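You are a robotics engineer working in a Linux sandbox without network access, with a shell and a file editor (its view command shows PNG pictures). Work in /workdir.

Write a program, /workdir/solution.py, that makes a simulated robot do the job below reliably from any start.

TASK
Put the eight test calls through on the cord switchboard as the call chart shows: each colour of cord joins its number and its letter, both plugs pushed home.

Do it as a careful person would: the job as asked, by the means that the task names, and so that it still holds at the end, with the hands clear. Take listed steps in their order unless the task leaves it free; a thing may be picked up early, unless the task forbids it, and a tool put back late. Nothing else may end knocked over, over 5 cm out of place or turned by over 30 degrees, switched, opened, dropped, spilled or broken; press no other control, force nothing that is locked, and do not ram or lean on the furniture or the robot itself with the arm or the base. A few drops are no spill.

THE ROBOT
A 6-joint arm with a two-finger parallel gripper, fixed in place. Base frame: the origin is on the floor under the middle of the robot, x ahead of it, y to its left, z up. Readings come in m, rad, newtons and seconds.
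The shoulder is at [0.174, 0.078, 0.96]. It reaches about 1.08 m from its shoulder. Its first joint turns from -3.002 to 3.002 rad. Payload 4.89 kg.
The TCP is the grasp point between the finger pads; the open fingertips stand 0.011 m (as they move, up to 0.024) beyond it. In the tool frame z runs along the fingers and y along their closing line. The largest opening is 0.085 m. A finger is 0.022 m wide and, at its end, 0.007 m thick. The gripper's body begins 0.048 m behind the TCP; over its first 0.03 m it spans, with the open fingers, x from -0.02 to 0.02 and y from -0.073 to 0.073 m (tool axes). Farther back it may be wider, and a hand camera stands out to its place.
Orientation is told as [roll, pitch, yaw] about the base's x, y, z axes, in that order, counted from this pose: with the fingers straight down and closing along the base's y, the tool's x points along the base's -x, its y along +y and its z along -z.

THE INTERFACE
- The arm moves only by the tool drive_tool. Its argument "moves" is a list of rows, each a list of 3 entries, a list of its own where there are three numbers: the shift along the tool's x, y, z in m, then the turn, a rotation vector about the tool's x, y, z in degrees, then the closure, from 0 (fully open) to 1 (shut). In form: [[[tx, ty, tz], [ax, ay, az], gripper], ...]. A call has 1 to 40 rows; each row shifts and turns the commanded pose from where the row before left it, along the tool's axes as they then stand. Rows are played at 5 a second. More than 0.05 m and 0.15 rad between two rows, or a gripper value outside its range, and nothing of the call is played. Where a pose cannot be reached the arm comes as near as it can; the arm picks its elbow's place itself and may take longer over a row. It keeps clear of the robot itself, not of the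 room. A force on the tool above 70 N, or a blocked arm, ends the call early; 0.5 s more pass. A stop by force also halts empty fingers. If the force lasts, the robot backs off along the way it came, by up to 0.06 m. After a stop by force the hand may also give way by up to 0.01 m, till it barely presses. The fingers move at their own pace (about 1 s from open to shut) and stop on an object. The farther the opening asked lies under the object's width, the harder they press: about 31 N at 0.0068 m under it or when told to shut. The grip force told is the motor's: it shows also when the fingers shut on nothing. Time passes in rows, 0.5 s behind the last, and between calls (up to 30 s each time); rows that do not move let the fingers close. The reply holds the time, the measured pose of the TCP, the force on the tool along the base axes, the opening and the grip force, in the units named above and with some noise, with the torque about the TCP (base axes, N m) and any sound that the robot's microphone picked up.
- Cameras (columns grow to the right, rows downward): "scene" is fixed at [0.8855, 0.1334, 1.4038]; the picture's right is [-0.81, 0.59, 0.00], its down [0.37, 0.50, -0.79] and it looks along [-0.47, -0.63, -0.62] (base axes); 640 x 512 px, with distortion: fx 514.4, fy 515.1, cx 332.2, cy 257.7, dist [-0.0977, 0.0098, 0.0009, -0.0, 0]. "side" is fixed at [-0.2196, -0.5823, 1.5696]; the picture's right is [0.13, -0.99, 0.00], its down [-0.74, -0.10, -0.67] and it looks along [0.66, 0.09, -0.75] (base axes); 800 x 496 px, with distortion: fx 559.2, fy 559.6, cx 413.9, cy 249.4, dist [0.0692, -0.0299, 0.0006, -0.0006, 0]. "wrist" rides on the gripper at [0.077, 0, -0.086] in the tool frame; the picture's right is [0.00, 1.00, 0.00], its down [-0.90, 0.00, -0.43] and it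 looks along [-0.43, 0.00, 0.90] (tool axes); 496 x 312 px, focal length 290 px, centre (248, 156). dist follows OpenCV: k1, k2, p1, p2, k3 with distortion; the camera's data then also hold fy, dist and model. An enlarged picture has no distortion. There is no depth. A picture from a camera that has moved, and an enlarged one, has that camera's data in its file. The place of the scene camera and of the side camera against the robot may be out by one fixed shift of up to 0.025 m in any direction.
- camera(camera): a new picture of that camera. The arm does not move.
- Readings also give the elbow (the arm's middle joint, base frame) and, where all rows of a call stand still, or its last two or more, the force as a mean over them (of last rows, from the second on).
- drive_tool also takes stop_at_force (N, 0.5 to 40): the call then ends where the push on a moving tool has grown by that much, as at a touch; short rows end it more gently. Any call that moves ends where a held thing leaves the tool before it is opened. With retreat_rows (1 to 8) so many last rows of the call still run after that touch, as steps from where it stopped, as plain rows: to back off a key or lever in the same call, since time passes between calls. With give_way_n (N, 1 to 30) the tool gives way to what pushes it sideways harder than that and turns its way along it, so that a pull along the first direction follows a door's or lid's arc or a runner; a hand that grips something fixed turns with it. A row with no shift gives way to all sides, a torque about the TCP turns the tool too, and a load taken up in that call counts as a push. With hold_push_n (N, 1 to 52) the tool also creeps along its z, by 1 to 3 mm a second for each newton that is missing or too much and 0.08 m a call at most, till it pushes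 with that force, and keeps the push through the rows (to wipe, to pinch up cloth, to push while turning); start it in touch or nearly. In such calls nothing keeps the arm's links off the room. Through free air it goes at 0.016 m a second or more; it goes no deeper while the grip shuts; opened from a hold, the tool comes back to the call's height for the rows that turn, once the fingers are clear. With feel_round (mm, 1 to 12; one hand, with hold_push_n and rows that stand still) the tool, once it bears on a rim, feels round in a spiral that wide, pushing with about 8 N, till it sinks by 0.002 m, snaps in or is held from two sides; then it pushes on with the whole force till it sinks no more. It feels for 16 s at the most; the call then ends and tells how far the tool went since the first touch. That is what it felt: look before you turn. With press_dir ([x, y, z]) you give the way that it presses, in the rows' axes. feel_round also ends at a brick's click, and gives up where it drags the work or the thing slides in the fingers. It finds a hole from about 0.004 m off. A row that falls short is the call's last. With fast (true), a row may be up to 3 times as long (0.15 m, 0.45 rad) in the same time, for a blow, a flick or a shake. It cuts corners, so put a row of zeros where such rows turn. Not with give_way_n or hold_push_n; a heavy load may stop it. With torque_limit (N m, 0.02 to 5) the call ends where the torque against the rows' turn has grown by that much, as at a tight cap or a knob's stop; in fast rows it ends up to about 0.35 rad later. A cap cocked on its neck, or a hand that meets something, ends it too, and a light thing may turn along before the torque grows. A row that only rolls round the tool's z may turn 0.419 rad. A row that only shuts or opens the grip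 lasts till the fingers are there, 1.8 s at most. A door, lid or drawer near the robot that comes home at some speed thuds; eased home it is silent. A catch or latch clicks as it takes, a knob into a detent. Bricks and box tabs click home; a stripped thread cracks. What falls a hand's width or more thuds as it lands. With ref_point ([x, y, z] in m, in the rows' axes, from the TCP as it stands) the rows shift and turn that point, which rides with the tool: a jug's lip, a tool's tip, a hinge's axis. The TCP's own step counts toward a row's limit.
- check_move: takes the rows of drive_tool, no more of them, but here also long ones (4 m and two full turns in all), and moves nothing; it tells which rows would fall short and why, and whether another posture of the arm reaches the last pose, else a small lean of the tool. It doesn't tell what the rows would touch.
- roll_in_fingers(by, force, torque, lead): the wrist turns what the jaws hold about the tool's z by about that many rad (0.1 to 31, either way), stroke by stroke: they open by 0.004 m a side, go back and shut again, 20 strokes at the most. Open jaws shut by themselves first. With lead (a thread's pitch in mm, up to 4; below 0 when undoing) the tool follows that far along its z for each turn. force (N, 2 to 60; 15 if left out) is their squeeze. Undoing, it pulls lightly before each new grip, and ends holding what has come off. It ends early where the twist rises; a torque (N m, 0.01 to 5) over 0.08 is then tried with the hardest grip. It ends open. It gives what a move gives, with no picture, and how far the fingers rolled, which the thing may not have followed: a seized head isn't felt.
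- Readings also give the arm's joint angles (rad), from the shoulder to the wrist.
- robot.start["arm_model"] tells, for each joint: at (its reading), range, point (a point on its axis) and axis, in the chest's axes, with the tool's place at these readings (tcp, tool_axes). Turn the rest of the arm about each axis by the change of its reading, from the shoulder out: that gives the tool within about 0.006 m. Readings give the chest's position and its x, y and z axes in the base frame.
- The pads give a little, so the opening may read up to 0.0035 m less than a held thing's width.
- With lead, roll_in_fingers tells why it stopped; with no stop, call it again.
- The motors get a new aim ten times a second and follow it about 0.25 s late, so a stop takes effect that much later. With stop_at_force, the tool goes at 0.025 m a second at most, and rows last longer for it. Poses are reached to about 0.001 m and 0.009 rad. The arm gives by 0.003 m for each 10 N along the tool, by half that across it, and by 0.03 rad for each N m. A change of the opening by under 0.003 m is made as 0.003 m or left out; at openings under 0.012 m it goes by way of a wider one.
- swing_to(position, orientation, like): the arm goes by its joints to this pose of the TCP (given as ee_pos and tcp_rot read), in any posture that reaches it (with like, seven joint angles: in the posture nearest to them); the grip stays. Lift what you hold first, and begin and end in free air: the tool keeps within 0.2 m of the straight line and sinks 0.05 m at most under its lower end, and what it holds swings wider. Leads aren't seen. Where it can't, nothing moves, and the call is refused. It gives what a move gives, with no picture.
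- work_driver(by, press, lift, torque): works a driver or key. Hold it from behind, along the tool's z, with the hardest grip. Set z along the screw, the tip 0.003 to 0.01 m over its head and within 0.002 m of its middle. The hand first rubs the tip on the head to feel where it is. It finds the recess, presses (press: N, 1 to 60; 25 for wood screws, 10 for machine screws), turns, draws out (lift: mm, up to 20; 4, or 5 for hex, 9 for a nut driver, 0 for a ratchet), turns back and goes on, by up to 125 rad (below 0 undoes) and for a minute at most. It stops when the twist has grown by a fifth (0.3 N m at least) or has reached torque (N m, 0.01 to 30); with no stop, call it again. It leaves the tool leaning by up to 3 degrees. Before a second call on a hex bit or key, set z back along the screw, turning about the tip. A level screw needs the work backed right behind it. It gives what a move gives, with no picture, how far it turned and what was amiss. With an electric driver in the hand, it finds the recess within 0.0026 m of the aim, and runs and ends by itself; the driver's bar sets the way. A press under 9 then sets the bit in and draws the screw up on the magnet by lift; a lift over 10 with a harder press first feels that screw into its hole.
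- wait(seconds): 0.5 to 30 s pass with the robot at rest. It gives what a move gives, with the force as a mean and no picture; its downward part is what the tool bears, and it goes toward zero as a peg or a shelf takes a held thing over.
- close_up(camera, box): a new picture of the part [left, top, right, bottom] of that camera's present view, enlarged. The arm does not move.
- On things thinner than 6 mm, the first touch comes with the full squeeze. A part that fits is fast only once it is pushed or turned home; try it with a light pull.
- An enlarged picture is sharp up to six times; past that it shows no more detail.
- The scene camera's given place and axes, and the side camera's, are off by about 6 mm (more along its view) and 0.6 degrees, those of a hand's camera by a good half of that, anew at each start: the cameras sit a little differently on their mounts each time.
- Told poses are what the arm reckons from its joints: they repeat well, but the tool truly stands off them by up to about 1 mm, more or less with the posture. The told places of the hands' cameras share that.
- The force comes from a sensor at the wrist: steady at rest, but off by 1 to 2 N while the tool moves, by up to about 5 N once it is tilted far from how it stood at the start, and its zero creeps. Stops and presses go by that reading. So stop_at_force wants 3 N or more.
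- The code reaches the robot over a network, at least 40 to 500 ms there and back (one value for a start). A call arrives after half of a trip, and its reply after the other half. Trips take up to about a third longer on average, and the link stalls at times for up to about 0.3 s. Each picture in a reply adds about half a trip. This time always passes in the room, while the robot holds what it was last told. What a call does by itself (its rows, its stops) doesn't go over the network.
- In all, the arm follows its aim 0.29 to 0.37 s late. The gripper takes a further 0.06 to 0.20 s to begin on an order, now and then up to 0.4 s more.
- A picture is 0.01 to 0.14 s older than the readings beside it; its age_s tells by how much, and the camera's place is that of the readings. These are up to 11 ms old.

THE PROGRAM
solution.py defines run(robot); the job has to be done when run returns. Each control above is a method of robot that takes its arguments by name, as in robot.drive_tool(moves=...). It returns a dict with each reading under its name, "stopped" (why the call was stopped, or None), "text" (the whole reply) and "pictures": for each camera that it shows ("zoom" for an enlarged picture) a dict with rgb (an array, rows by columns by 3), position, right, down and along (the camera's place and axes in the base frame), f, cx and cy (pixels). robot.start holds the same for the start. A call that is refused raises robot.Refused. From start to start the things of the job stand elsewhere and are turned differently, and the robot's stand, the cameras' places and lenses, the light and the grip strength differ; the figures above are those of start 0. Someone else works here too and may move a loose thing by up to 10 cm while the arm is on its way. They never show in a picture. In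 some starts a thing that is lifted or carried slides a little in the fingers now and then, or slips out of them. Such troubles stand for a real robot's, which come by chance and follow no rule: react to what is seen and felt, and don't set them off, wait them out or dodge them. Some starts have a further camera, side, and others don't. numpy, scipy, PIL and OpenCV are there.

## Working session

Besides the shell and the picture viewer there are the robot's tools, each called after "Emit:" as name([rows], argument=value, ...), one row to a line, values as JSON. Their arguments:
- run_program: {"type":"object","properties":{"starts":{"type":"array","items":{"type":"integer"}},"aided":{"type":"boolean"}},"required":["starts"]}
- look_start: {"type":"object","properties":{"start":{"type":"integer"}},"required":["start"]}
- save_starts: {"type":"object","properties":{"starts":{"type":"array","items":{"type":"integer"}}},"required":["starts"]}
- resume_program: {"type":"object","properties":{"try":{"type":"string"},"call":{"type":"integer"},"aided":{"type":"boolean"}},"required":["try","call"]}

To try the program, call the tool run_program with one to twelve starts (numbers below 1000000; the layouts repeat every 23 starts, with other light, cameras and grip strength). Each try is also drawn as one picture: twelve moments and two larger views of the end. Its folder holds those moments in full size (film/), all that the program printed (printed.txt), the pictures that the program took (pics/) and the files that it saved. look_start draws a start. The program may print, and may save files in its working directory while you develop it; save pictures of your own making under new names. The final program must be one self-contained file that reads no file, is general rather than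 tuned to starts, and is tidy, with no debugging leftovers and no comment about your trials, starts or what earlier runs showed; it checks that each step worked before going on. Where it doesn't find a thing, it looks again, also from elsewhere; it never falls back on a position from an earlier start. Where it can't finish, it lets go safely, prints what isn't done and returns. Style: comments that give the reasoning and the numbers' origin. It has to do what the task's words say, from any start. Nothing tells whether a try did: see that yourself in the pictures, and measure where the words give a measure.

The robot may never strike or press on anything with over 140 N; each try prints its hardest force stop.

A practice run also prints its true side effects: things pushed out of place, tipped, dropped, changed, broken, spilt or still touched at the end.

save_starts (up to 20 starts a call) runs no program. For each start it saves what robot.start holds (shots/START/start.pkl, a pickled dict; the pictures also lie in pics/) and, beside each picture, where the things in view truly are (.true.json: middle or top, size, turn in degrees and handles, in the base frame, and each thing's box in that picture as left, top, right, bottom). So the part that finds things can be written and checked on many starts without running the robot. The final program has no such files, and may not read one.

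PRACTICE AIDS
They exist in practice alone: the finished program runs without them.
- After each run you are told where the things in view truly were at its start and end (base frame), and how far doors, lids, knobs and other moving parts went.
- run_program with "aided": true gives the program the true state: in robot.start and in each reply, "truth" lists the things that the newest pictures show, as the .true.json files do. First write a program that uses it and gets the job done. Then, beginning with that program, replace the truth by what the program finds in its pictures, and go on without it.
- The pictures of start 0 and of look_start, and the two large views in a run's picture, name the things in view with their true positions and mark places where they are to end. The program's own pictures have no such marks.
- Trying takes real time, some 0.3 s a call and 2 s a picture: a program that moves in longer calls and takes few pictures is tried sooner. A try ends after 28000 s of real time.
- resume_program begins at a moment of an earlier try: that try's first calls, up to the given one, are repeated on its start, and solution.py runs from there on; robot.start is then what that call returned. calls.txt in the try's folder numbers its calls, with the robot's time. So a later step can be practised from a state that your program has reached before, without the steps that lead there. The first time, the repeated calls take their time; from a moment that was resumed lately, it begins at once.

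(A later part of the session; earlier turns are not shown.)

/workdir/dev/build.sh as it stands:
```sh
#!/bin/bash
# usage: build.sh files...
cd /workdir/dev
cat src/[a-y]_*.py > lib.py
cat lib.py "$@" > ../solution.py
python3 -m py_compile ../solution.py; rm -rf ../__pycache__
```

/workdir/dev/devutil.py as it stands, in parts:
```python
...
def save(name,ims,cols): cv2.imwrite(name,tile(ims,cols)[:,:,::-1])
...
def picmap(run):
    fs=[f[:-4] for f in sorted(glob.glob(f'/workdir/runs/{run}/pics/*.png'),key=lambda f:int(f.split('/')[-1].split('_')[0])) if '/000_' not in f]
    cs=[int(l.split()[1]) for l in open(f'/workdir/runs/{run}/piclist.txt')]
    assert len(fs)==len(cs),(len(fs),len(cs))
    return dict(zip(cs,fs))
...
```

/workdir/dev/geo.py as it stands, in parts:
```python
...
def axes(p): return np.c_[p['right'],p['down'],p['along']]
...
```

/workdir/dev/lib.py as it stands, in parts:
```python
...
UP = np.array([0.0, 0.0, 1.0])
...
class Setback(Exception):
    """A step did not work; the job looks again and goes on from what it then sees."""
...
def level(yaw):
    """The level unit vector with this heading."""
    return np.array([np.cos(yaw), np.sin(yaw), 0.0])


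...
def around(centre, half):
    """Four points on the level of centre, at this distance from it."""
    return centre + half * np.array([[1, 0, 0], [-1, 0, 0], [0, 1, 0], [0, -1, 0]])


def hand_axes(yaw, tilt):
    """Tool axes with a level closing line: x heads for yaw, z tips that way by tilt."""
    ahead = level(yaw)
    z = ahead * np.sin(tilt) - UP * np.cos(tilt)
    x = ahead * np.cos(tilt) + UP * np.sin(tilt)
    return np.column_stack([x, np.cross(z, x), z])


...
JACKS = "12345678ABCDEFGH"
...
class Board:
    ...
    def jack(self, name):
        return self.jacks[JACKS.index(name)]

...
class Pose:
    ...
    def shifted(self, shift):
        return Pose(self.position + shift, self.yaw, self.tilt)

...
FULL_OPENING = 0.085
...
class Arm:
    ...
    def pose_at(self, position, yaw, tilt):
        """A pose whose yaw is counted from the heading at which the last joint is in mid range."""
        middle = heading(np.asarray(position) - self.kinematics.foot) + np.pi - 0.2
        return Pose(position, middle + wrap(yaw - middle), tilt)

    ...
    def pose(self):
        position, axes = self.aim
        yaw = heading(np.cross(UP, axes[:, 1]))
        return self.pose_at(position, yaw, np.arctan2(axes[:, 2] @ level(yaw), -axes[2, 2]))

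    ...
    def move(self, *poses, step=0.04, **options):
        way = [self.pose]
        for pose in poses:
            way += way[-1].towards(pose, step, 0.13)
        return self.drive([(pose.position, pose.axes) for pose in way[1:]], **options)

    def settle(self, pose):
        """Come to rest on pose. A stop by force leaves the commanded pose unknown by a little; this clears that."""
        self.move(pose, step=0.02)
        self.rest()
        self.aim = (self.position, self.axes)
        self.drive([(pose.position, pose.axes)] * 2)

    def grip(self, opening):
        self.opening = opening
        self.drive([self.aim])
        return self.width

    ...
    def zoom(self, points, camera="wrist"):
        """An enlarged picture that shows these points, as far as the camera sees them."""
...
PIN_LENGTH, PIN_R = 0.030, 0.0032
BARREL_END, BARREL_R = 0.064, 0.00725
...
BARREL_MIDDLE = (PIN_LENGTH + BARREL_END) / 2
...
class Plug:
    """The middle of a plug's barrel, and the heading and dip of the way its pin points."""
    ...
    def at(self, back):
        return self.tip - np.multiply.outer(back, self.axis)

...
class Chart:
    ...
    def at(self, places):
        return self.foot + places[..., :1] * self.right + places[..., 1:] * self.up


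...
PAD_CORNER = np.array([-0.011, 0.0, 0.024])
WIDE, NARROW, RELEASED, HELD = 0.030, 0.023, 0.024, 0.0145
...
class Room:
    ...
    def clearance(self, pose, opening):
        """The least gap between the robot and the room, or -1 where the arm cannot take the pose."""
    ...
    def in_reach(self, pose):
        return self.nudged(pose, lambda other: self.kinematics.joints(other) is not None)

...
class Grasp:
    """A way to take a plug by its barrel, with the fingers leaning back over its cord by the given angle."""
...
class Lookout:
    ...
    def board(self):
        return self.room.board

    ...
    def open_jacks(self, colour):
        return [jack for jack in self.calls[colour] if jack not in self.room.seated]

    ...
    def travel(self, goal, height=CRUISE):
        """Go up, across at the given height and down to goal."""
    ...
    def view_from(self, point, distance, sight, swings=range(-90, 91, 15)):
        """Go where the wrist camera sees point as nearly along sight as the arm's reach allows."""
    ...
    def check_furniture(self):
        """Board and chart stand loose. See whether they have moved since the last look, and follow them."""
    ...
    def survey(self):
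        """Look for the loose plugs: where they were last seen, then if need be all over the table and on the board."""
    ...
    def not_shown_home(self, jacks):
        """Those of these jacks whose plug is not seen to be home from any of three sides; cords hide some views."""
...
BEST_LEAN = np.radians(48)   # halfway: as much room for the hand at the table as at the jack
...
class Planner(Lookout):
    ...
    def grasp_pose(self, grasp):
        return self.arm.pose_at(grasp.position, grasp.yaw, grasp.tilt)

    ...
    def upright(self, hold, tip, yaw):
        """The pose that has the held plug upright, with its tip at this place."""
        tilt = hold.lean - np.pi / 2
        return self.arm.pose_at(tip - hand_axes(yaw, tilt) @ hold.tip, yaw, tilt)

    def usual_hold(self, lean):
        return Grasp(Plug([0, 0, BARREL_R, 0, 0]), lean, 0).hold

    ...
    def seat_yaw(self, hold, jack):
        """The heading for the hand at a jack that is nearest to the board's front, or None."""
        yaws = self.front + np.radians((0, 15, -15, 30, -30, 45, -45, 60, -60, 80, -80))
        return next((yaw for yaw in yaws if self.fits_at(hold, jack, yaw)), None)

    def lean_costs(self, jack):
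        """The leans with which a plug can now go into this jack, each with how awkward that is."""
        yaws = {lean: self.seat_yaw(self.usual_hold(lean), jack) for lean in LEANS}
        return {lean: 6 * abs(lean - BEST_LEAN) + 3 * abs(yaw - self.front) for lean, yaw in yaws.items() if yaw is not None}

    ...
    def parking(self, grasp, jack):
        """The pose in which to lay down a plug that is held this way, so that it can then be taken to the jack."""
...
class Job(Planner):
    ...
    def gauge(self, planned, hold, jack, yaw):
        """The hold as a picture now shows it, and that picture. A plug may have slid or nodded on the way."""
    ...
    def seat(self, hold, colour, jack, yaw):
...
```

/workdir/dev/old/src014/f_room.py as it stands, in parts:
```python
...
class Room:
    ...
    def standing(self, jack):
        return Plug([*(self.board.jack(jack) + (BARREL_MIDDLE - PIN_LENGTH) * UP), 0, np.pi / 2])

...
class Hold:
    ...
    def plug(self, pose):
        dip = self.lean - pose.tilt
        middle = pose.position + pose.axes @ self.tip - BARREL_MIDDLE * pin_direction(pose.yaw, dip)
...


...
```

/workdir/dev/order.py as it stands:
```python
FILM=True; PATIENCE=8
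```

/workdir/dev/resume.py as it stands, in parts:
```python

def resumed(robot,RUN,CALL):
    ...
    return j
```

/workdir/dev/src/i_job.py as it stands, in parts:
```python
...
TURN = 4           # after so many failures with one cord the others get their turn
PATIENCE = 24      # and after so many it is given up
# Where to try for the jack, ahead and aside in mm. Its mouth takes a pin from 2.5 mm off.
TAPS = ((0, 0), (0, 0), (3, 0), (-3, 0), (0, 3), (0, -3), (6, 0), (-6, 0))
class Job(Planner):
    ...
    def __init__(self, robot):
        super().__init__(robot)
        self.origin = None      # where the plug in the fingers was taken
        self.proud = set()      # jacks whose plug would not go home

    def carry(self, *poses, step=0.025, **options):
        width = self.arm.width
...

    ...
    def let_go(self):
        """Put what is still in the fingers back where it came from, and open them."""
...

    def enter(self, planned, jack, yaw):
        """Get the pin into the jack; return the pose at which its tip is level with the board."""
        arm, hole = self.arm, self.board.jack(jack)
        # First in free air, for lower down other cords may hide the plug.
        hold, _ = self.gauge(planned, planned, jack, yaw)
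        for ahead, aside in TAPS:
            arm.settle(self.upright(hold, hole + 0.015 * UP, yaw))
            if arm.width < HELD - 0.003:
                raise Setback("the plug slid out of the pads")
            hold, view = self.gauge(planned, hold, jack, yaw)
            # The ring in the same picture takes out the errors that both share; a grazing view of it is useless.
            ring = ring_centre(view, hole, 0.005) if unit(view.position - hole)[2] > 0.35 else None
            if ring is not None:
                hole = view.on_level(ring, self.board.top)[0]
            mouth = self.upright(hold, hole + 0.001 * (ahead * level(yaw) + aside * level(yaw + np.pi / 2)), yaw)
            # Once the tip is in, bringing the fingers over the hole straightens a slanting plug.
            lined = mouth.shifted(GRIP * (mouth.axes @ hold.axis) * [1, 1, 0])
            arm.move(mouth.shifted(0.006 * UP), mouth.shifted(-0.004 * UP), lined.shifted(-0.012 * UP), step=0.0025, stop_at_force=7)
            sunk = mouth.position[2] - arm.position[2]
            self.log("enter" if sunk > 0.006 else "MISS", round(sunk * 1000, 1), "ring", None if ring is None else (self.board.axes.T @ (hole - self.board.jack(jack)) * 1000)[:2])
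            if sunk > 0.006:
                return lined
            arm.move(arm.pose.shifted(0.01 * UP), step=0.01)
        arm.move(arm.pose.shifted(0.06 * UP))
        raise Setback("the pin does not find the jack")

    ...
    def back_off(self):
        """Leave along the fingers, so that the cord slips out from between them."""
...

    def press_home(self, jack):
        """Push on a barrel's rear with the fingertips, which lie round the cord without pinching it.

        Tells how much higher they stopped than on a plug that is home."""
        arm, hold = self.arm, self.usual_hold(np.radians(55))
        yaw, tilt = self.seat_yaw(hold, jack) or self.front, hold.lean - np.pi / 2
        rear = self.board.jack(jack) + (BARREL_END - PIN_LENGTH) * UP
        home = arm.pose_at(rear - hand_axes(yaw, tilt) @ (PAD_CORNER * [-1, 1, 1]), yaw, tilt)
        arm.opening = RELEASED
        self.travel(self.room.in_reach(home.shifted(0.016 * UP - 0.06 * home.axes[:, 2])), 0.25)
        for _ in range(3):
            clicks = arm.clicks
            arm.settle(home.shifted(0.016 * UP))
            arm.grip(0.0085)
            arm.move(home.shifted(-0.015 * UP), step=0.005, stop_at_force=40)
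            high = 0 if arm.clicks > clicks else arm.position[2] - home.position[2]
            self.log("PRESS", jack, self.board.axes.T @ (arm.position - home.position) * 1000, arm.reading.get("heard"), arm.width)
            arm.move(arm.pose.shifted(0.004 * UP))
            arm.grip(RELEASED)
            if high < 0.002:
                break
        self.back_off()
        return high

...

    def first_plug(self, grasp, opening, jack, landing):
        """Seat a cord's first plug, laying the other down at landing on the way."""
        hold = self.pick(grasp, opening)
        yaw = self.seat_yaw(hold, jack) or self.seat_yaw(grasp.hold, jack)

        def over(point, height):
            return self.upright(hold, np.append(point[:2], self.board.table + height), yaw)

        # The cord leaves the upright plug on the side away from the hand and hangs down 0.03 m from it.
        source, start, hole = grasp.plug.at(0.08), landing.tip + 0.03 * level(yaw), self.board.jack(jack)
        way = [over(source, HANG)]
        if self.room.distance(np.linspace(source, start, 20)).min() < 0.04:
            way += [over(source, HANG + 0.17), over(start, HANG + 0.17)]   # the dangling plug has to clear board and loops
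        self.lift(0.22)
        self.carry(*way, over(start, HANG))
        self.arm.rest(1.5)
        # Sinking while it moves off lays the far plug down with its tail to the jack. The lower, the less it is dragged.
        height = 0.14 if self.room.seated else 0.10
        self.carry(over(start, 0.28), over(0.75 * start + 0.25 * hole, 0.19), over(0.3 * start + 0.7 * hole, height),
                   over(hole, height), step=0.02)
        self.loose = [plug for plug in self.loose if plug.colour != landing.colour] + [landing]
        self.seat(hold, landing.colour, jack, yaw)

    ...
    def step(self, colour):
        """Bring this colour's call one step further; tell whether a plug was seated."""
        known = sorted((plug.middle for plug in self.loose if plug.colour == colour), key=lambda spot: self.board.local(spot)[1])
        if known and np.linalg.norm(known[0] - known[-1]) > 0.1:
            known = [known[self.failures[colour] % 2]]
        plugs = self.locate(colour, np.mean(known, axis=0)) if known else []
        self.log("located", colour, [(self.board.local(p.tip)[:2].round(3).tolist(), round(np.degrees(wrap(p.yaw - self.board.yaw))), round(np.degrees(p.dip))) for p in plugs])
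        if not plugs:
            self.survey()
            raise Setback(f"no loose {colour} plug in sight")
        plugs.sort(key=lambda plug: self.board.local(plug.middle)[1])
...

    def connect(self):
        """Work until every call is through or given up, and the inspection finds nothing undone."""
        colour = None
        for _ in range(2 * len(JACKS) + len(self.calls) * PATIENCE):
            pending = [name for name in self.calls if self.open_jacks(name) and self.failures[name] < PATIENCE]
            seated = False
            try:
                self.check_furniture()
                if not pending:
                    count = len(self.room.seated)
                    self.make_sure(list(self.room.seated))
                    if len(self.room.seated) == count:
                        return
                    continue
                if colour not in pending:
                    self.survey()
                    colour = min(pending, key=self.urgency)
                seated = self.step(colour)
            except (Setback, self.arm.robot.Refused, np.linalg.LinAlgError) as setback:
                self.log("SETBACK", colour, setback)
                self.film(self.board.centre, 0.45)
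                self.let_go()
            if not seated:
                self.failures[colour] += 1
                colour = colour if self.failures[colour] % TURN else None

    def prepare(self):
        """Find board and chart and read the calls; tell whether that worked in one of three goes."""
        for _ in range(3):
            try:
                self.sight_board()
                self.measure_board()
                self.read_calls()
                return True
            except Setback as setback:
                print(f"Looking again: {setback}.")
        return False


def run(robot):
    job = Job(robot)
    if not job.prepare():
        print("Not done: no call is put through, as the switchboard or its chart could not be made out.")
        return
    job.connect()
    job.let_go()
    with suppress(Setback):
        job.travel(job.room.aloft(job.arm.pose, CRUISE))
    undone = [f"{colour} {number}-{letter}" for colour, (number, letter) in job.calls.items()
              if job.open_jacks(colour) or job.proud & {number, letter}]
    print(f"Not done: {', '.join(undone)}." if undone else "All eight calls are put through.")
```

View /workdir/dev/m0.png

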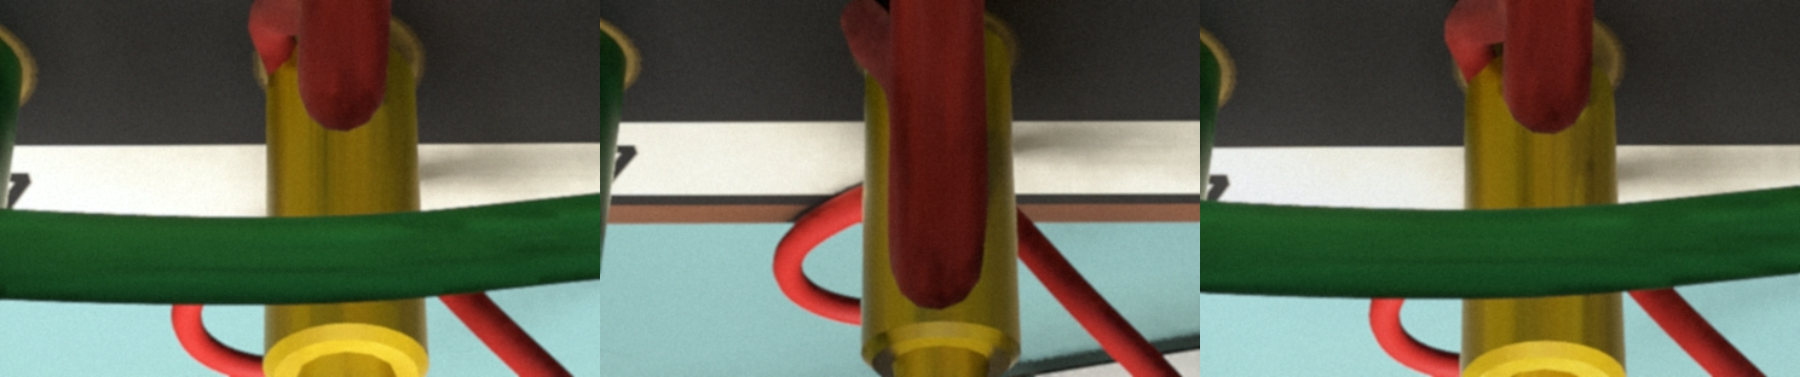

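```bash
cd /workdir/dev; ls ../runs/022_start27/pics | tail -22 | grep png | tr '\n' ' '; ls ../runs/022_start27/pics | wc -l; ls ../runs/022_start27/film; python3 - <<'EOF'
import cv2,glob,numpy as np
fs=sorted(glob.glob('/workdir/runs/022_start27/pics/*.png'))
print(fs[-10:])
EOF
```

```text
745_zoom.png 750_zoom.png 761_zoom.png 766_zoom.png 8
00_1559s.png
01_1559s.png
02_1559s.png
03_1559s.png
04_1559s.png
05_1559s.png
06_1591s.png
07_1591s.png
08_1591s.png
09_1591s.png
10_1591s.png
11_1591s.png
['/workdir/runs/022_start27/pics/745_zoom.png', '/workdir/runs/022_start27/pics/750_zoom.png', '/workdir/runs/022_start27/pics/761_zoom.png', '/workdir/runs/022_start27/pics/766_zoom.png']
```

View /workdir/runs/022_start27/pics/745_zoom.png

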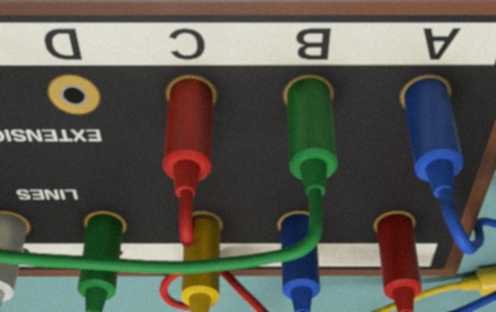

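```bash
cd /workdir/dev; cat > exp8.py <<'EOF'
def run(robot):
    self=resumed(robot,'020_start27',681); jack='3'
    arm=self.arm; arm.opening=FULL_OPENING
    c=self.board.jack(jack)+0.015*UP
    for sight,sw in (([1,0,-0.6],range(-100,101,10)),([-1,0,-0.6],range(-100,101,10)),([0,0.3,-1],[0]),([0.7,-0.7,-0.6],range(-100,101,10))):
        self.view_from(c,0.25,self.board.axes@sight,sw)
        arm.zoom(around(c,0.06))
    arm.zoom(around(c,0.07),'scene')
EOF
./build.sh order.py dbg.py resume.py exp8.py
```

```text
(no output)
```

Emit:
resume_program(try="020_start27", call=681)

```text
start 27: the program ran to its end; ended at 1594 s after 10 calls; force stops 0; side effects: none; picture: runs/023_start27/film.png
truly, at the start (base frame, m): red patch cord middle [0.175, -0.71, 0.744]; red patch plug middle [0.217, -0.593, 0.747], turned -29.0 degrees; red patch plug middle [0.254, -0.615, 0.747], turned -35.0 degrees; blue patch cord middle [0.751, -0.227, 0.743]; blue patch plug middle [0.647, -0.293, 0.747], turned 133.0 degrees; blue patch plug middle [0.677, -0.325, 0.747], turned 133.0 degrees; yellow patch cord middle [0.343, -0.692, 0.743]; yellow patch plug middle [0.43, -0.601, 0.747], turned 110.0 degrees; yellow patch plug middle [0.445, -0.642, 0.747], turned -70.0 degrees; green patch cord middle [0.627, -0.077, 0.745]; green patch plug middle [0.528, -0.151, 0.747], turned 136.0 degrees; green patch plug middle [0.546, -0.167, 0.747], turned 130.0 degrees; white patch cord middle [0.813, -0.261, 0.743]; white patch plug middle [0.714, -0.335, 0.747], turned -44.0 degrees; white patch plug middle [0.745, -0.365, 0.747], turned 137.0 degrees; orange patch cord middle [0.21, -0.717, 0.745]
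truly, at the end (base frame, m): red patch cord middle [0.497, -0.41, 0.825]; red patch plug middle [0.441, -0.357, 0.807], turned 37.0 degrees; red patch plug middle [0.547, -0.364, 0.807], turned -52.0 degrees; blue patch cord middle [0.565, -0.354, 0.824]; blue patch plug middle [0.515, -0.388, 0.807], turned 130.0 degrees; blue patch plug middle [0.504, -0.309, 0.807], turned -142.0 degrees; yellow patch cord middle [0.577, -0.461, 0.82]; yellow patch plug middle [0.692, -0.392, 0.747], turned -37.0 degrees; yellow patch plug middle [0.484, -0.413, 0.81], turned -53.0 degrees; green patch cord middle [0.409, -0.408, 0.872]; green patch plug middle [0.472, -0.333, 0.807], turned 121.0 degrees; green patch plug middle [0.452, -0.437, 0.807], turned -69.0 degrees; white patch cord middle [0.361, -0.518, 0.839]; white patch plug middle [0.282, -0.479, 0.807], turned 38.0 degrees; white patch plug middle [0.42, -0.461, 0.807], turned 125.0 degrees; orange patch cord middle [0.271, -0.77, 0.746]
```

```bash
cd /workdir/dev; python3 - <<'EOF'
from devutil import *
fs=sorted(glob.glob('/workdir/runs/023_start27/pics/*zoom.png'))[-5:]
save('m0.png',[cv2.resize(cv2.imread(f)[:,:,::-1],(620,390)) for f in fs],3)
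EOF
```

```text
(no output)
```

View /workdir/dev/m0.png

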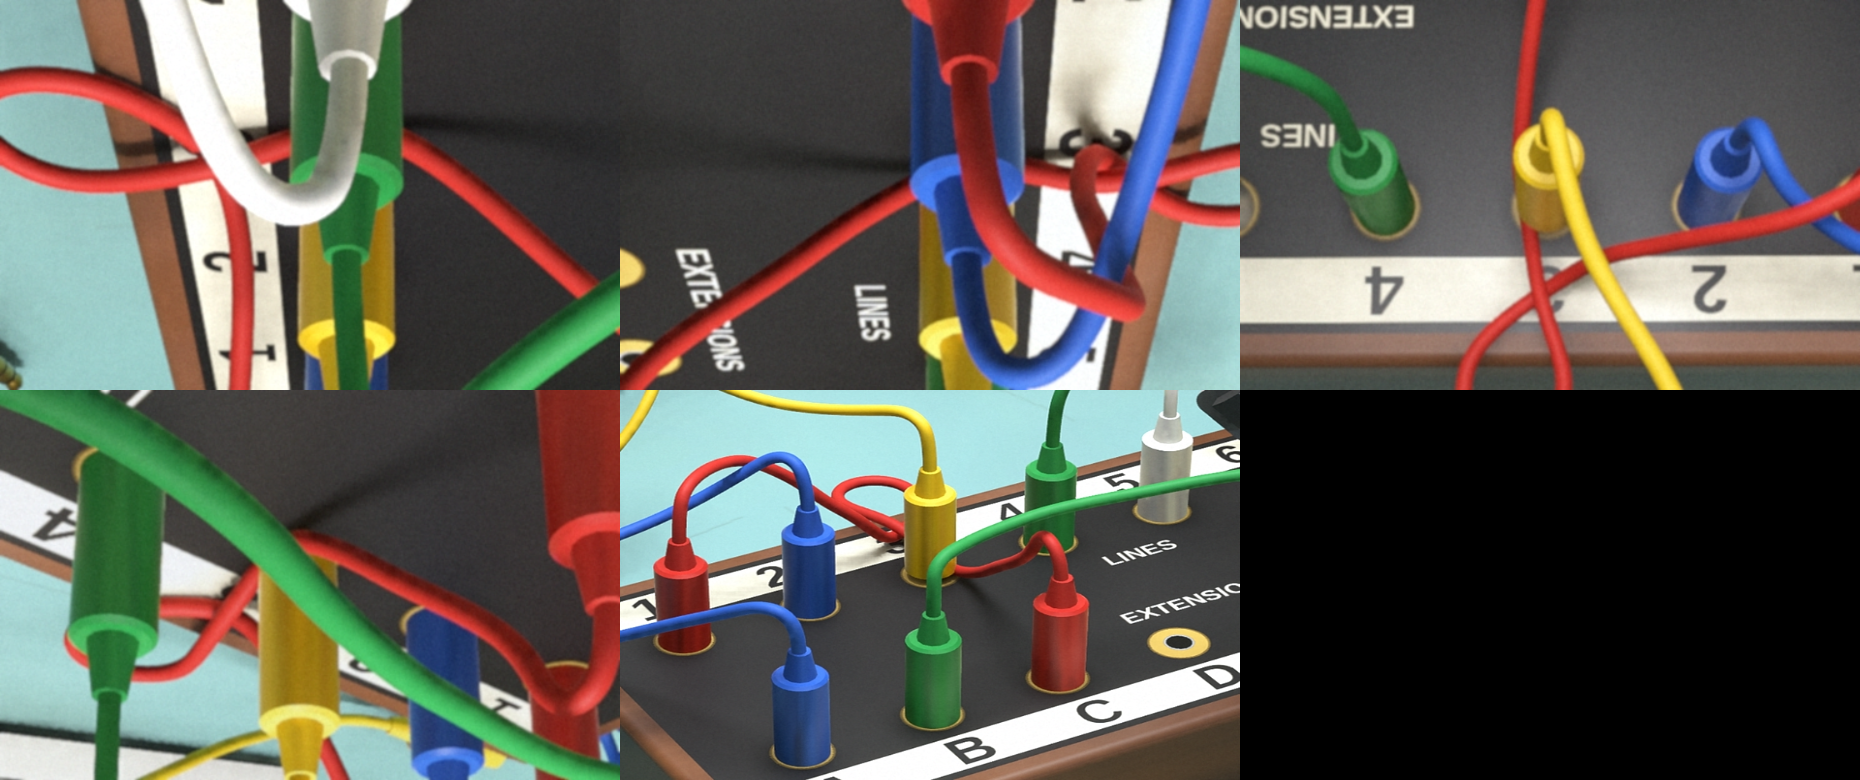

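```bash
cd /workdir/dev; sed -n '/^\[6[45][0-9] /p;/^\[66[0-9] /p' ../runs/020_start27/log.txt | cut -c1-150; sed -n '655,673p' ../runs/020_start27/calls.txt; cat > exp9.py <<'EOF'
def run(robot):
    self=resumed(robot,'020_start27',666); jack='3'
    arm=self.arm; hold=planned=self.usual_hold(arm.pose.tilt+np.pi/2); yaw=arm.pose.yaw; hole=self.board.jack(jack)
    print(np.degrees(hold.lean))
    hold,_=self.gauge(planned,planned,jack,yaw)
    def pic():
        arm.zoom(around(hole+0.03*UP,0.075),'scene')
    pic()
    arm.settle(self.upright(hold,hole+0.015*UP,yaw)); pic()
    hold,_=self.gauge(planned,hold,jack,yaw)
    angles=np.linspace(0,4*np.pi,32)
    way=[self.upright(hold,hole+0.002*UP+min(1,a/2/np.pi)*0.018*level(a),yaw) for a in angles]
    print([round(self.room.clearance(p,HELD),3) for p in way])
    print(arm.move(way[0],step=0.005,stop_at_force=7)); pic()
    print(arm.move(*way,way[0],step=0.01,stop_at_force=7),arm.reading['t']); pic()
    self.seat(hold,'yellow',jack,yaw); pic()
EOF
./build.sh order.py dbg.py resume.py exp9.py
```

```text
[649 t1475] survey yel0.57 yel0.52 ora0.46 pur0.59 pur0.53 covered {'yellow', 'orange'}
[653 t1482]   raise 0.72 0.77 z -0.4 dip 1.1
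[653 t1482]   raise 0.71 0.77 z -0.2 dip 2.2
[653 t1482] located yellow [([-0.065, -0.178], 10, 0), ([-0.061, -0.15], 6, 0)]
[653 t1482] plans [('3', np.float64(0.44), [0.28, -0.16]), ('F', np.float64(0.2), [-0.06, -0.22])]
[653 t1482] direct 3 [50.0, 8.0] 0.023
[658 t1496] pregrasp [0.21, 0.43, 0.0] 0.1 q 0.90
[661 t1502] grip 0.0144 39.8
[666 t1526]   gauge [np.float64(0.67), np.float64(0.67), np.float64(0.67)] [0.53, 0.44, 0.05] nod 0.5 true [-0.4, -0.2, -0.2]
655 1493.8 s drive_tool
656 1495.0 s wait
657 1496.4 s drive_tool
658 1496.7 s close_up
659 1498.2 s drive_tool
660 1500.2 s drive_tool
661 1501.8 s drive_tool
662 1511.5 s drive_tool
663 1518.2 s drive_tool
664 1520.5 s wait
665 1525.5 s drive_tool
666 1525.8 s close_up
667 1528.5 s drive_tool
668 1529.8 s wait
669 1531.2 s drive_tool
670 1531.5 s close_up
671 1535.9 s drive_tool
672 1538.6 s drive_tool
673 1539.8 s drive_tool
```

Emit:
resume_program(try="020_start27", call=666, aided=true)

```text
start 27: the program ran to its end; ended at 1564 s after 22 calls; force stops 0; side effects: none; picture: runs/024_start27/film.png
truly, at the start (base frame, m): red patch cord middle [0.175, -0.71, 0.744]; red patch plug middle [0.217, -0.593, 0.747], turned -29.0 degrees; red patch plug middle [0.254, -0.615, 0.747], turned -35.0 degrees; blue patch cord middle [0.751, -0.227, 0.743]; blue patch plug middle [0.647, -0.293, 0.747], turned 133.0 degrees; blue patch plug middle [0.677, -0.325, 0.747], turned 133.0 degrees; yellow patch cord middle [0.343, -0.692, 0.743]; yellow patch plug middle [0.43, -0.601, 0.747], turned 110.0 degrees; yellow patch plug middle [0.445, -0.642, 0.747], turned -70.0 degrees; green patch cord middle [0.627, -0.077, 0.745]; green patch plug middle [0.528, -0.151, 0.747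], turned 136.0 degrees; green patch plug middle [0.546, -0.167, 0.747], turned 130.0 degrees; white patch cord middle [0.813, -0.261, 0.743]; white patch plug middle [0.714, -0.335, 0.747], turned -44.0 degrees; white patch plug middle [0.745, -0.365, 0.747], turned 137.0 degrees; orange patch cord middle [0.21, -0.717, 0.745]
truly, at the end (base frame, m): red patch cord middle [0.498, -0.415, 0.831]; red patch plug middle [0.441, -0.357, 0.807], turned 37.0 degrees; red patch plug middle [0.547, -0.364, 0.807], turned -53.0 degrees; blue patch cord middle [0.566, -0.356, 0.827]; blue patch plug middle [0.515, -0.388, 0.807], turned 130.0 degrees; blue patch plug middle [0.504, -0.308, 0.807], turned -142.0 degrees; yellow patch cord middle [0.577, -0.462, 0.818]; yellow patch plug middle [0.692, -0.392, 0.747], turned -37.0 degrees; yellow patch plug middle [0.483, -0.413, 0.807], turned -53.0 degrees; green patch cord middle [0.408, -0.407, 0.87]; green patch plug middle [0.472, -0.333, 0.807], turned 121.0 degrees; green patch plug middle [0.452, -0.437, 0.807], turned -70.0 degrees; white patch cord middle [0.361, -0.518, 0.839]; white patch plug middle [0.282, -0.479, 0.807], turned 38.0 degrees; white patch plug middle [0.42, -0.461, 0.807], turned 124.0 degrees; orange patch cord middle [0.271, -0.77, 0.746]
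50.06475211536958
[np.float64(0.012), np.float64(0.012), np.float64(0.011), np.float64(0.011), np.float64(0.012), np.float64(0.013), np.float64(0.013), np.float64(0.011), np.float64(0.009), np.float64(0.007), np.float64(0.005), np.float64(0.005), np.float64(0.005), np.float64(0.01), np.float64(0.008), np.float64(0.005), np.float64(0.003), np.float64(0.004), np.float64(0.008), np.float64(0.011), np.float64(0.013), np.float64(0.018), np.float64(0.013), np.float64(0.01), np.float64(0.007), np.float64(0.004), np.float64(0.002), np.float64(0.005), np.float64(0.007), np.float64(0.011), np.float64(0.005), np.float64(0.005)]
True
True 1545.9
```

```bash
cd /workdir/dev; cat ../runs/024_start27/log.txt | sed 's/np.float64//g' | cut -c1-200; python3 - <<'EOF'
from devutil import *
m=picmap('024_start27') if 0 else None
fs=sorted(glob.glob('/workdir/runs/024_start27/pics/*zoom.png'))[-9:]
save('m0.png',[cv2.resize(cv2.imread(f)[:,:,::-1],(560,430)) for f in fs],3)
EOF
```

```text
[667 t1526]   gauge [(0.67), (0.67), (0.71)] [0.59, 0.54, 0.28] nod 0.7 true [-0.5, -0.0, 0.1]
[673 t1532]   gauge [(0.57), (0.62), (0.43)] [0.59, 0.54, 0.28] nod 0.7 true [-0.1, 0.1, -0.1]
[678 t1546]   gauge [(0.38), (0.38), (0.38)] [0.0, 0.0, 0.0] nod 0.7 true [0.5, -0.3, 0.2]
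[682 t1551]   gauge [(0.67), (0.67), (0.43)] [-1.08, 0.29, -0.19] nod 0.8 true [-0.3, -0.6, 1.1]
[683 t1556] enter 10.3 ring None
[684 t1559] push 30.7 37 snap
```

View /workdir/dev/m0.png

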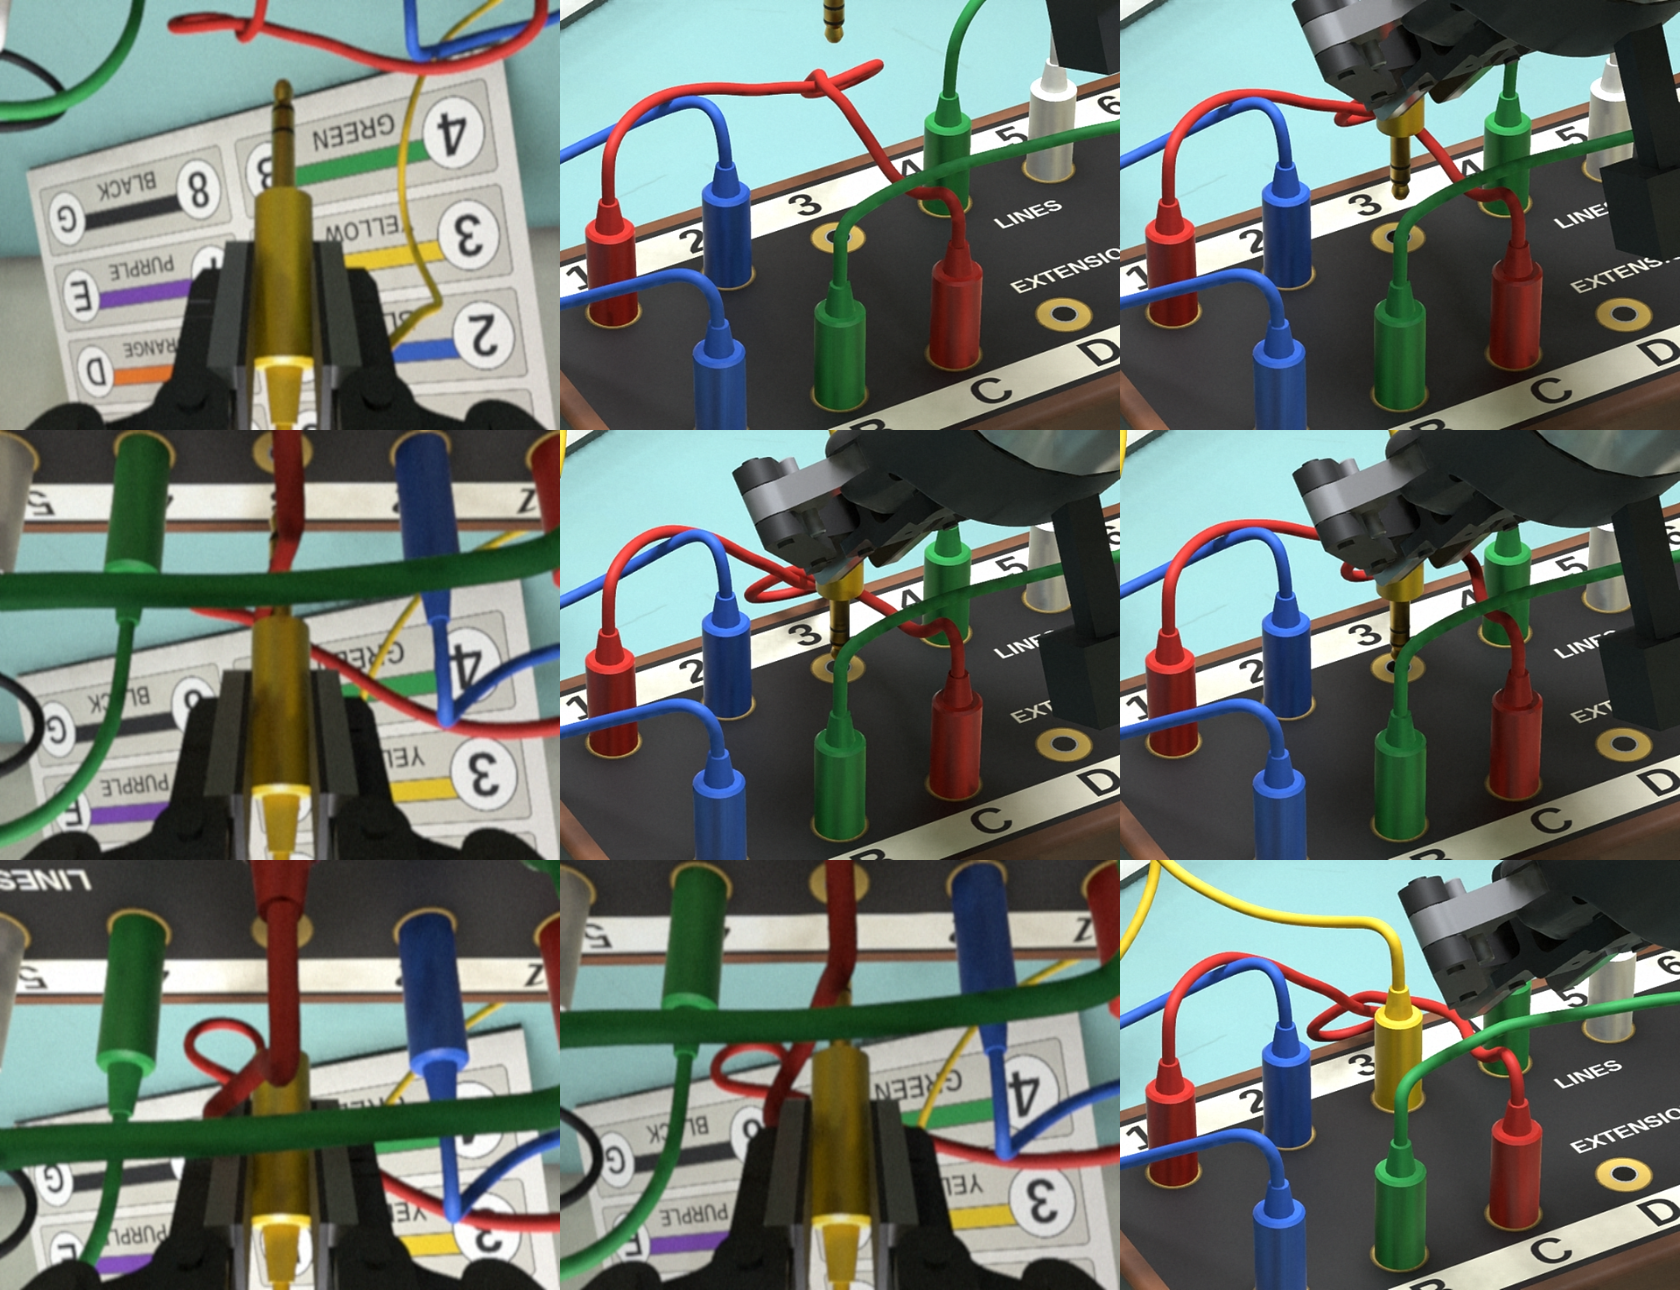

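```bash
cd /workdir/dev; cp -r src old/src020; python3 - <<'EOF'
import re
p='src/i_job.py'; s=open(p).read()

s=s.replace('''        self.proud = set()      # jacks whose plug would not go home
''','''        self.proud = {}         # jack: how far its plug stands out
''')

s=s.replace('''    def enter(self, planned, jack, yaw):
        """Get the pin into the jack; return the pose at which its tip is level with the board."""
        arm, hole = self.arm, self.board.jack(jack)
        # First in free air, for lower down other cords may hide the plug.
        hold, _ = self.gauge(planned, planned, jack, yaw)
        for ahead, aside in TAPS:
''','''    def shake_off(self, hold, jack, yaw):
        """Circle the pin just over the jack, so that no other cord is pinched under the barrel.

        A springy loop that the barrel has carried down slips off it, and a lying one is pushed away.
        At 0.018 m from the jack the barrel still leaves a cord's thickness to its neighbours."""
        centre = self.upright(hold, self.board.jack(jack) + 0.003 * UP, yaw)
        start = self.random.uniform(0, 2 * np.pi)
        way = [next((pose for part in (1, 0.7, 0.4) for pose in [centre.shifted(part * 0.018 * min(turns, 1) * level(start + 2 * np.pi * turns))]
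                     if self.room.clearance(pose, HELD) > 0.002), centre) for turns in np.linspace(0, 2, 32)]
        self.arm.move(centre.shifted(0.012 * UP), step=0.02)
        done = self.arm.move(*way, centre, step=0.01, stop_at_force=7)
        if not done: self.log("  SHAKE stopped", self.board.axes.T @ (self.arm.position - centre.position) * 1000, self.arm.force)  # dev

    def enter(self, planned, jack, yaw):
        """Get the pin into the jack; return the pose at which its tip is level with the board."""
        arm, hole = self.arm, self.board.jack(jack)
        # First in free air, for lower down other cords may hide the plug.
        hold, _ = self.gauge(planned, planned, jack, yaw)
        if self.room.seated:
            self.shake_off(hold, jack, yaw)
        for ahead, aside in TAPS:
''')

a=s.index('    def press_home(self, jack):'); b=s.index('    def first_plug(')
s=s[:a]+'''    def standing(self, jack, high):
        """A grasp of the plug that stands in this jack, so much higher than home."""
        leans = self.lean_costs(jack) or {BEST_LEAN: 0}
        lean = min(leans, key=leans.get)
        middle = self.board.jack(jack) + (high + BARREL_MIDDLE - PIN_LENGTH) * UP
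        yaw = self.seat_yaw(self.usual_hold(lean), jack) or self.front
        return Grasp(Plug([*middle, yaw, np.pi / 2], self.room.seated[jack]), lean, self.board.top)

    def press_home(self, jack):
        """Push on a barrel's rear with the fingertips, which lie round the cord without pinching it.

        Tells how much higher a light touch then finds it than a plug that is home."""
        arm, grasp = self.arm, self.standing(jack, 0)
        rear = grasp.plug.at(BARREL_END)
        home = arm.pose_at(rear - hand_axes(grasp.yaw, grasp.tilt) @ (PAD_CORNER * [-1, 1, 1]), grasp.yaw, grasp.tilt)

        def push(force):
            arm.settle(home.shifted(0.016 * UP))
            arm.grip(0.0085)
            # The arm gives by 1 mm for each 2 N, so it has to aim that much deeper.
            arm.move(home.shifted(-(0.008 + force / 2000) * UP), step=0.003, stop_at_force=force)
            height = arm.position[2] - home.position[2]
            self.log("PRESS" if force > 20 else "  touch", jack, self.board.axes.T @ (arm.position - home.position) * 1000, arm.reading.get("heard"), arm.width, arm.force)
            arm.move(home.shifted(height * UP))
            arm.grip(RELEASED)
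            return height

        arm.opening = RELEASED
        self.travel(self.room.in_reach(home.shifted(0.016 * UP - 0.06 * home.axes[:, 2])), 0.25)
        high = push(5)
        for _ in range(2 if high > NO_PLUG else 0):
            push(40)
            high = push(5)
            if high < PROUD:
                break
        self.back_off()
        return high

    def make_sure(self, jacks):
        """Press on the plugs that are not seen to be home. A jack where the fingers meet none is open again."""
        for jack in self.not_shown_home(jacks):
            high = self.press_home(jack)
            if high < NO_PLUG:
                del self.room.seated[jack]
            elif high > PROUD and self.not_shown_home([jack]):
                self.proud[jack] = high

    def reseat(self, jack):
        """Draw out a plug that will not go home, as when a cord lies under its barrel, and seat it anew."""
        arm, colour = self.arm, self.room.seated[jack]
        grasp = self.standing(jack, self.proud[jack])
        pose, refuge = self.grasp_pose(grasp), self.parking(grasp, jack)[0]
        arm.opening = RELEASED
        self.travel(self.room.in_reach(pose.shifted(-0.06 * pose.axes[:, 2])), 0.25)
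        arm.move(pose, step=0.005, stop_at_force=8)
        # The board begins to lift at about 30 N.
        if not (abs(arm.grip(0) - HELD) < 0.001 and arm.move(pose.shifted(0.06 * UP), step=0.005, stop_at_force=20)):
            self.log("  reseat", arm.width, arm.force, (arm.position - pose.position) * 1000)
            arm.move(pose, step=0.005, stop_at_force=8)
            arm.grip(RELEASED)
            self.back_off()
            raise Setback("a plug goes neither home nor out")
        del self.room.seated[jack], self.proud[jack]
        self.origin = refuge
        self.carry(pose.shifted(0.15 * UP))
        self.seat(grasp.hold, colour, jack, grasp.yaw)

'''+s[b:]

s=s.replace('''        """Bring this colour's call one step further; tell whether a plug was seated."""
''','''        """Bring this colour's call one step further; tell whether one more plug was seated."""
        proud = [jack for jack in self.calls[colour] if jack in self.proud]
        if proud:
            self.reseat(proud[0])
            return False
''')

a=s.index('    def connect(self):'); b=s.index('    def prepare(self):')
s=s[:a]+'''    def undone(self):
        return [colour for colour, jacks in self.calls.items() if self.open_jacks(colour) or self.proud.keys() & jacks]

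    def connect(self):
        """Work until every call is through or given up, and the inspection finds nothing more to do."""
        colour, inspected = None, False
        for _ in range(2 * len(JACKS) + len(self.calls) * PATIENCE):
            pending = [name for name in self.undone() if self.failures[name] < PATIENCE]
            if inspected and not pending:
                return
            seated = inspected = False
            try:
                self.check_furniture()
                if not pending:
                    self.proud.clear()
                    self.make_sure(list(self.room.seated))
                    inspected = True
                    continue
                if colour not in pending:
                    self.survey()
                    colour = min(pending, key=self.urgency)
                seated = self.step(colour)
            except (Setback, self.arm.robot.Refused, np.linalg.LinAlgError) as setback:
                self.log("SETBACK", colour, setback)
                self.film(self.board.centre, 0.45)
                self.let_go()
            if not seated:
                self.failures[colour] += 1
                colour = colour if self.failures[colour] % TURN else None

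'''+s[b:]
s=s.replace('''    undone = [f"{colour} {number}-{letter}" for colour, (number, letter) in job.calls.items()
              if job.open_jacks(colour) or job.proud & {number, letter}]
''','''    undone = [f"{colour} {'-'.join(job.calls[colour])}" for colour in job.undone()]
''')
s=s.replace('''# Where to try for the jack''','''PROUD, NO_PLUG = 0.0012, -0.007   # a touch reads within 1 mm of zero on a plug that is home; a cord is 4 mm thick
# Where to try for the jack''')
open(p,'w').write(s)
EOF
cat > exp10.py <<'EOF'
def run(robot):
    self=resumed(robot,'020_start27',681)
    print(self.press_home('2'),self.press_home('C'))
    self.make_sure(['3']); print(self.proud)
    self.step('yellow'); print(self.proud,self.room.seated)
    print(self.press_home('3'))
    self.room.seated['F']='yellow'; print(self.press_home('F'))
EOF
./build.sh order.py dbg.py resume.py exp10.py
```

```text
(no output)
```

Emit:
resume_program(try="020_start27", call=681, aided=true)

```text
start 27: the program ran to its end; ended at 1854 s after 158 calls; force stops 0; side effects: sb green is still touched; picture: runs/025_start27/film.png
truly, at the start (base frame, m): red patch cord middle [0.175, -0.71, 0.744]; red patch plug middle [0.217, -0.593, 0.747], turned -29.0 degrees; red patch plug middle [0.254, -0.615, 0.747], turned -35.0 degrees; blue patch cord middle [0.751, -0.227, 0.743]; blue patch plug middle [0.647, -0.293, 0.747], turned 133.0 degrees; blue patch plug middle [0.677, -0.325, 0.747], turned 133.0 degrees; yellow patch cord middle [0.343, -0.692, 0.743]; yellow patch plug middle [0.43, -0.601, 0.747], turned 110.0 degrees; yellow patch plug middle [0.445, -0.642, 0.747], turned -70.0 degrees; green patch cord middle [0.627, -0.077, 0.745]; green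 patch plug middle [0.528, -0.151, 0.747], turned 136.0 degrees; green patch plug middle [0.546, -0.167, 0.747], turned 130.0 degrees; white patch cord middle [0.813, -0.261, 0.743]; white patch plug middle [0.714, -0.335, 0.747], turned -44.0 degrees; white patch plug middle [0.745, -0.365, 0.747], turned 137.0 degrees; orange patch cord middle [0.21, -0.717, 0.745]
truly, at the end (base frame, m): red patch cord middle [0.498, -0.412, 0.83]; red patch plug middle [0.441, -0.357, 0.807], turned 36.0 degrees; red patch plug middle [0.547, -0.364, 0.807], turned -53.0 degrees; blue patch cord middle [0.563, -0.352, 0.819]; blue patch plug middle [0.515, -0.388, 0.807], turned 131.0 degrees; blue patch plug middle [0.504, -0.309, 0.807], turned -141.0 degrees; yellow patch cord middle [0.552, -0.471, 0.821]; yellow patch plug middle [0.638, -0.394, 0.747], turned -36.0 degrees; yellow patch plug middle [0.483, -0.413, 0.807], turned -55.0 degrees; green patch cord middle [0.387, -0.376, 0.883]; green patch plug middle [0.472, -0.333, 0.807], turned 119.0 degrees; green patch plug middle [0.451, -0.437, 0.807], turned -70.0 degrees; white patch cord middle [0.361, -0.518, 0.839]; white patch plug middle [0.282, -0.479, 0.807], turned 38.0 degrees; white patch plug middle [0.42, -0.462, 0.807], turned 123.0 degrees; orange patch cord middle [0.271, -0.77, 0.746]
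-1.5006142832896252e-05 -1.5006142832896252e-05
{'3': np.float64(0.0030849938571670954)}
{} {'2': 'blue', 'A': 'blue', '5': 'white', 'H': 'white', '8': 'black', 'G': 'black', '1': 'red', 'C': 'red', 'B': 'green', '4': 'green', '3': 'yellow'}
-0.00011500614283288524
-0.01061500614283295
```

```bash
cd /workdir/dev; cat ../runs/025_start27/log.txt | sed 's/np.float64//g' | cut -c1-200
```

```text
[687 t1570]   touch 2 [-0.1, -0.24, 0.98] None 0.008 [4.0, 1.3, 3.2]
[694 t1582] PRESS 2 [0.02, 1.06, -0.52] None 0.008 [3.6, 3.6, 7.8]
[701 t1592]   touch 2 [-0.1, -0.24, -0.02] None 0.0084 [4.7, 0.5, 4.9]
[710 t1606]   touch C [0.26, -0.25, 0.08] None 0.0088 [5.0, 0.6, 4.8]
[717 t1623] PRESS C [-0.42, 1.16, -0.42] None 0.008 [3.2, 2.3, 8.0]
[724 t1633]   touch C [0.01, 0.07, -0.02] None 0.0084 [4.4, 0.5, 5.3]
[733 t1654] doubtful ['3'] of 1
[739 t1664]   touch 3 [0.14, -0.43, 3.38] None 0.0092 [4.4, 0.7, 5.0]
[746 t1676] PRESS 3 [0.89, 0.38, 1.58] snap 0.0084 [2.8, 2.3, 8.7]
[753 t1687]   touch 3 [-0.29, 0.15, 3.68] None 0.0092 [4.6, 0.6, 4.8]
[760 t1699] PRESS 3 [0.35, 0.16, 2.98] None 0.0084 [4.5, 0.6, 10.4]
[767 t1709]   touch 3 [0.27, 0.73, 3.08] None 0.0088 [4.8, 0.8, 4.4]
[776 t1730] doubtful ['3'] of 1
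   call 780 None  pop [4.9, 0.4, 2.7] 0.0144
[782 t1746]   gauge [(0.76)] [0.09, 0.14, 0.04] nod 0.5 true [-0.0, -0.2, 0.2]
[788 t1763]   gauge [(0.62), (0.62), (0.67)] [0.09, 0.14, 0.04] nod 0.5 true [0.1, 0.0, 0.7]
[789 t1768] enter 10.3 ring None
[790 t1770] push 29.3 40 snap
[799 t1788]   touch 3 [0.02, -0.09, 3.28] None 0.0084 [5.1, 1.2, 5.1]
[806 t1802] PRESS 3 [0.33, 0.8, 2.88] None 0.0088 [5.1, 0.8, 10.5]
[813 t1812]   touch 3 [0.11, 0.35, 3.38] None 0.008 [4.3, 0.5, 4.1]
[820 t1824] PRESS 3 [-0.09, 0.25, -0.32] None 0.0084 [5.3, -0.1, 8.2]
[827 t1835]   touch 3 [0.17, 0.43, -0.12] None 0.0092 [4.4, 0.9, 4.8]
[836 t1850]   touch F [0.05, -0.37, -10.62] None 0.0088 [4.8, 0.2, 4.1]
   call 839 None  None [20.3, -1.7, -3.9] 0.0248
```

```bash
cd /workdir/runs/025_start27; ls film; tail -12 calls.txt; tail -3 log.txt
```

```text
00_1559s.png
01_1559s.png
02_1643s.png
03_1643s.png
04_1643s.png
05_1730s.png
06_1730s.png
07_1824s.png
08_1824s.png
09_1824s.png
10_1854s.png
11_1854s.png
828 1835.7 s drive_tool
829 1837.1 s drive_tool
830 1839.1 s drive_tool
831 1840.9 s drive_tool
832 1842.5 s drive_tool
833 1843.8 s wait
834 1845.1 s drive_tool
835 1846.7 s drive_tool
836 1849.5 s drive_tool
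837 1850.6 s drive_tool
838 1852.2 s drive_tool
839 1854.2 s drive_tool
[827 t1835]   touch 3 [0.17, 0.43, -0.12] None 0.0092 [4.4, 0.9, 4.8]
[836 t1850]   touch F [0.05, -0.37, -10.62] None 0.0088 [4.8, 0.2, 4.1]
   call 839 None  None [20.3, -1.7, -3.9] 0.0248
```

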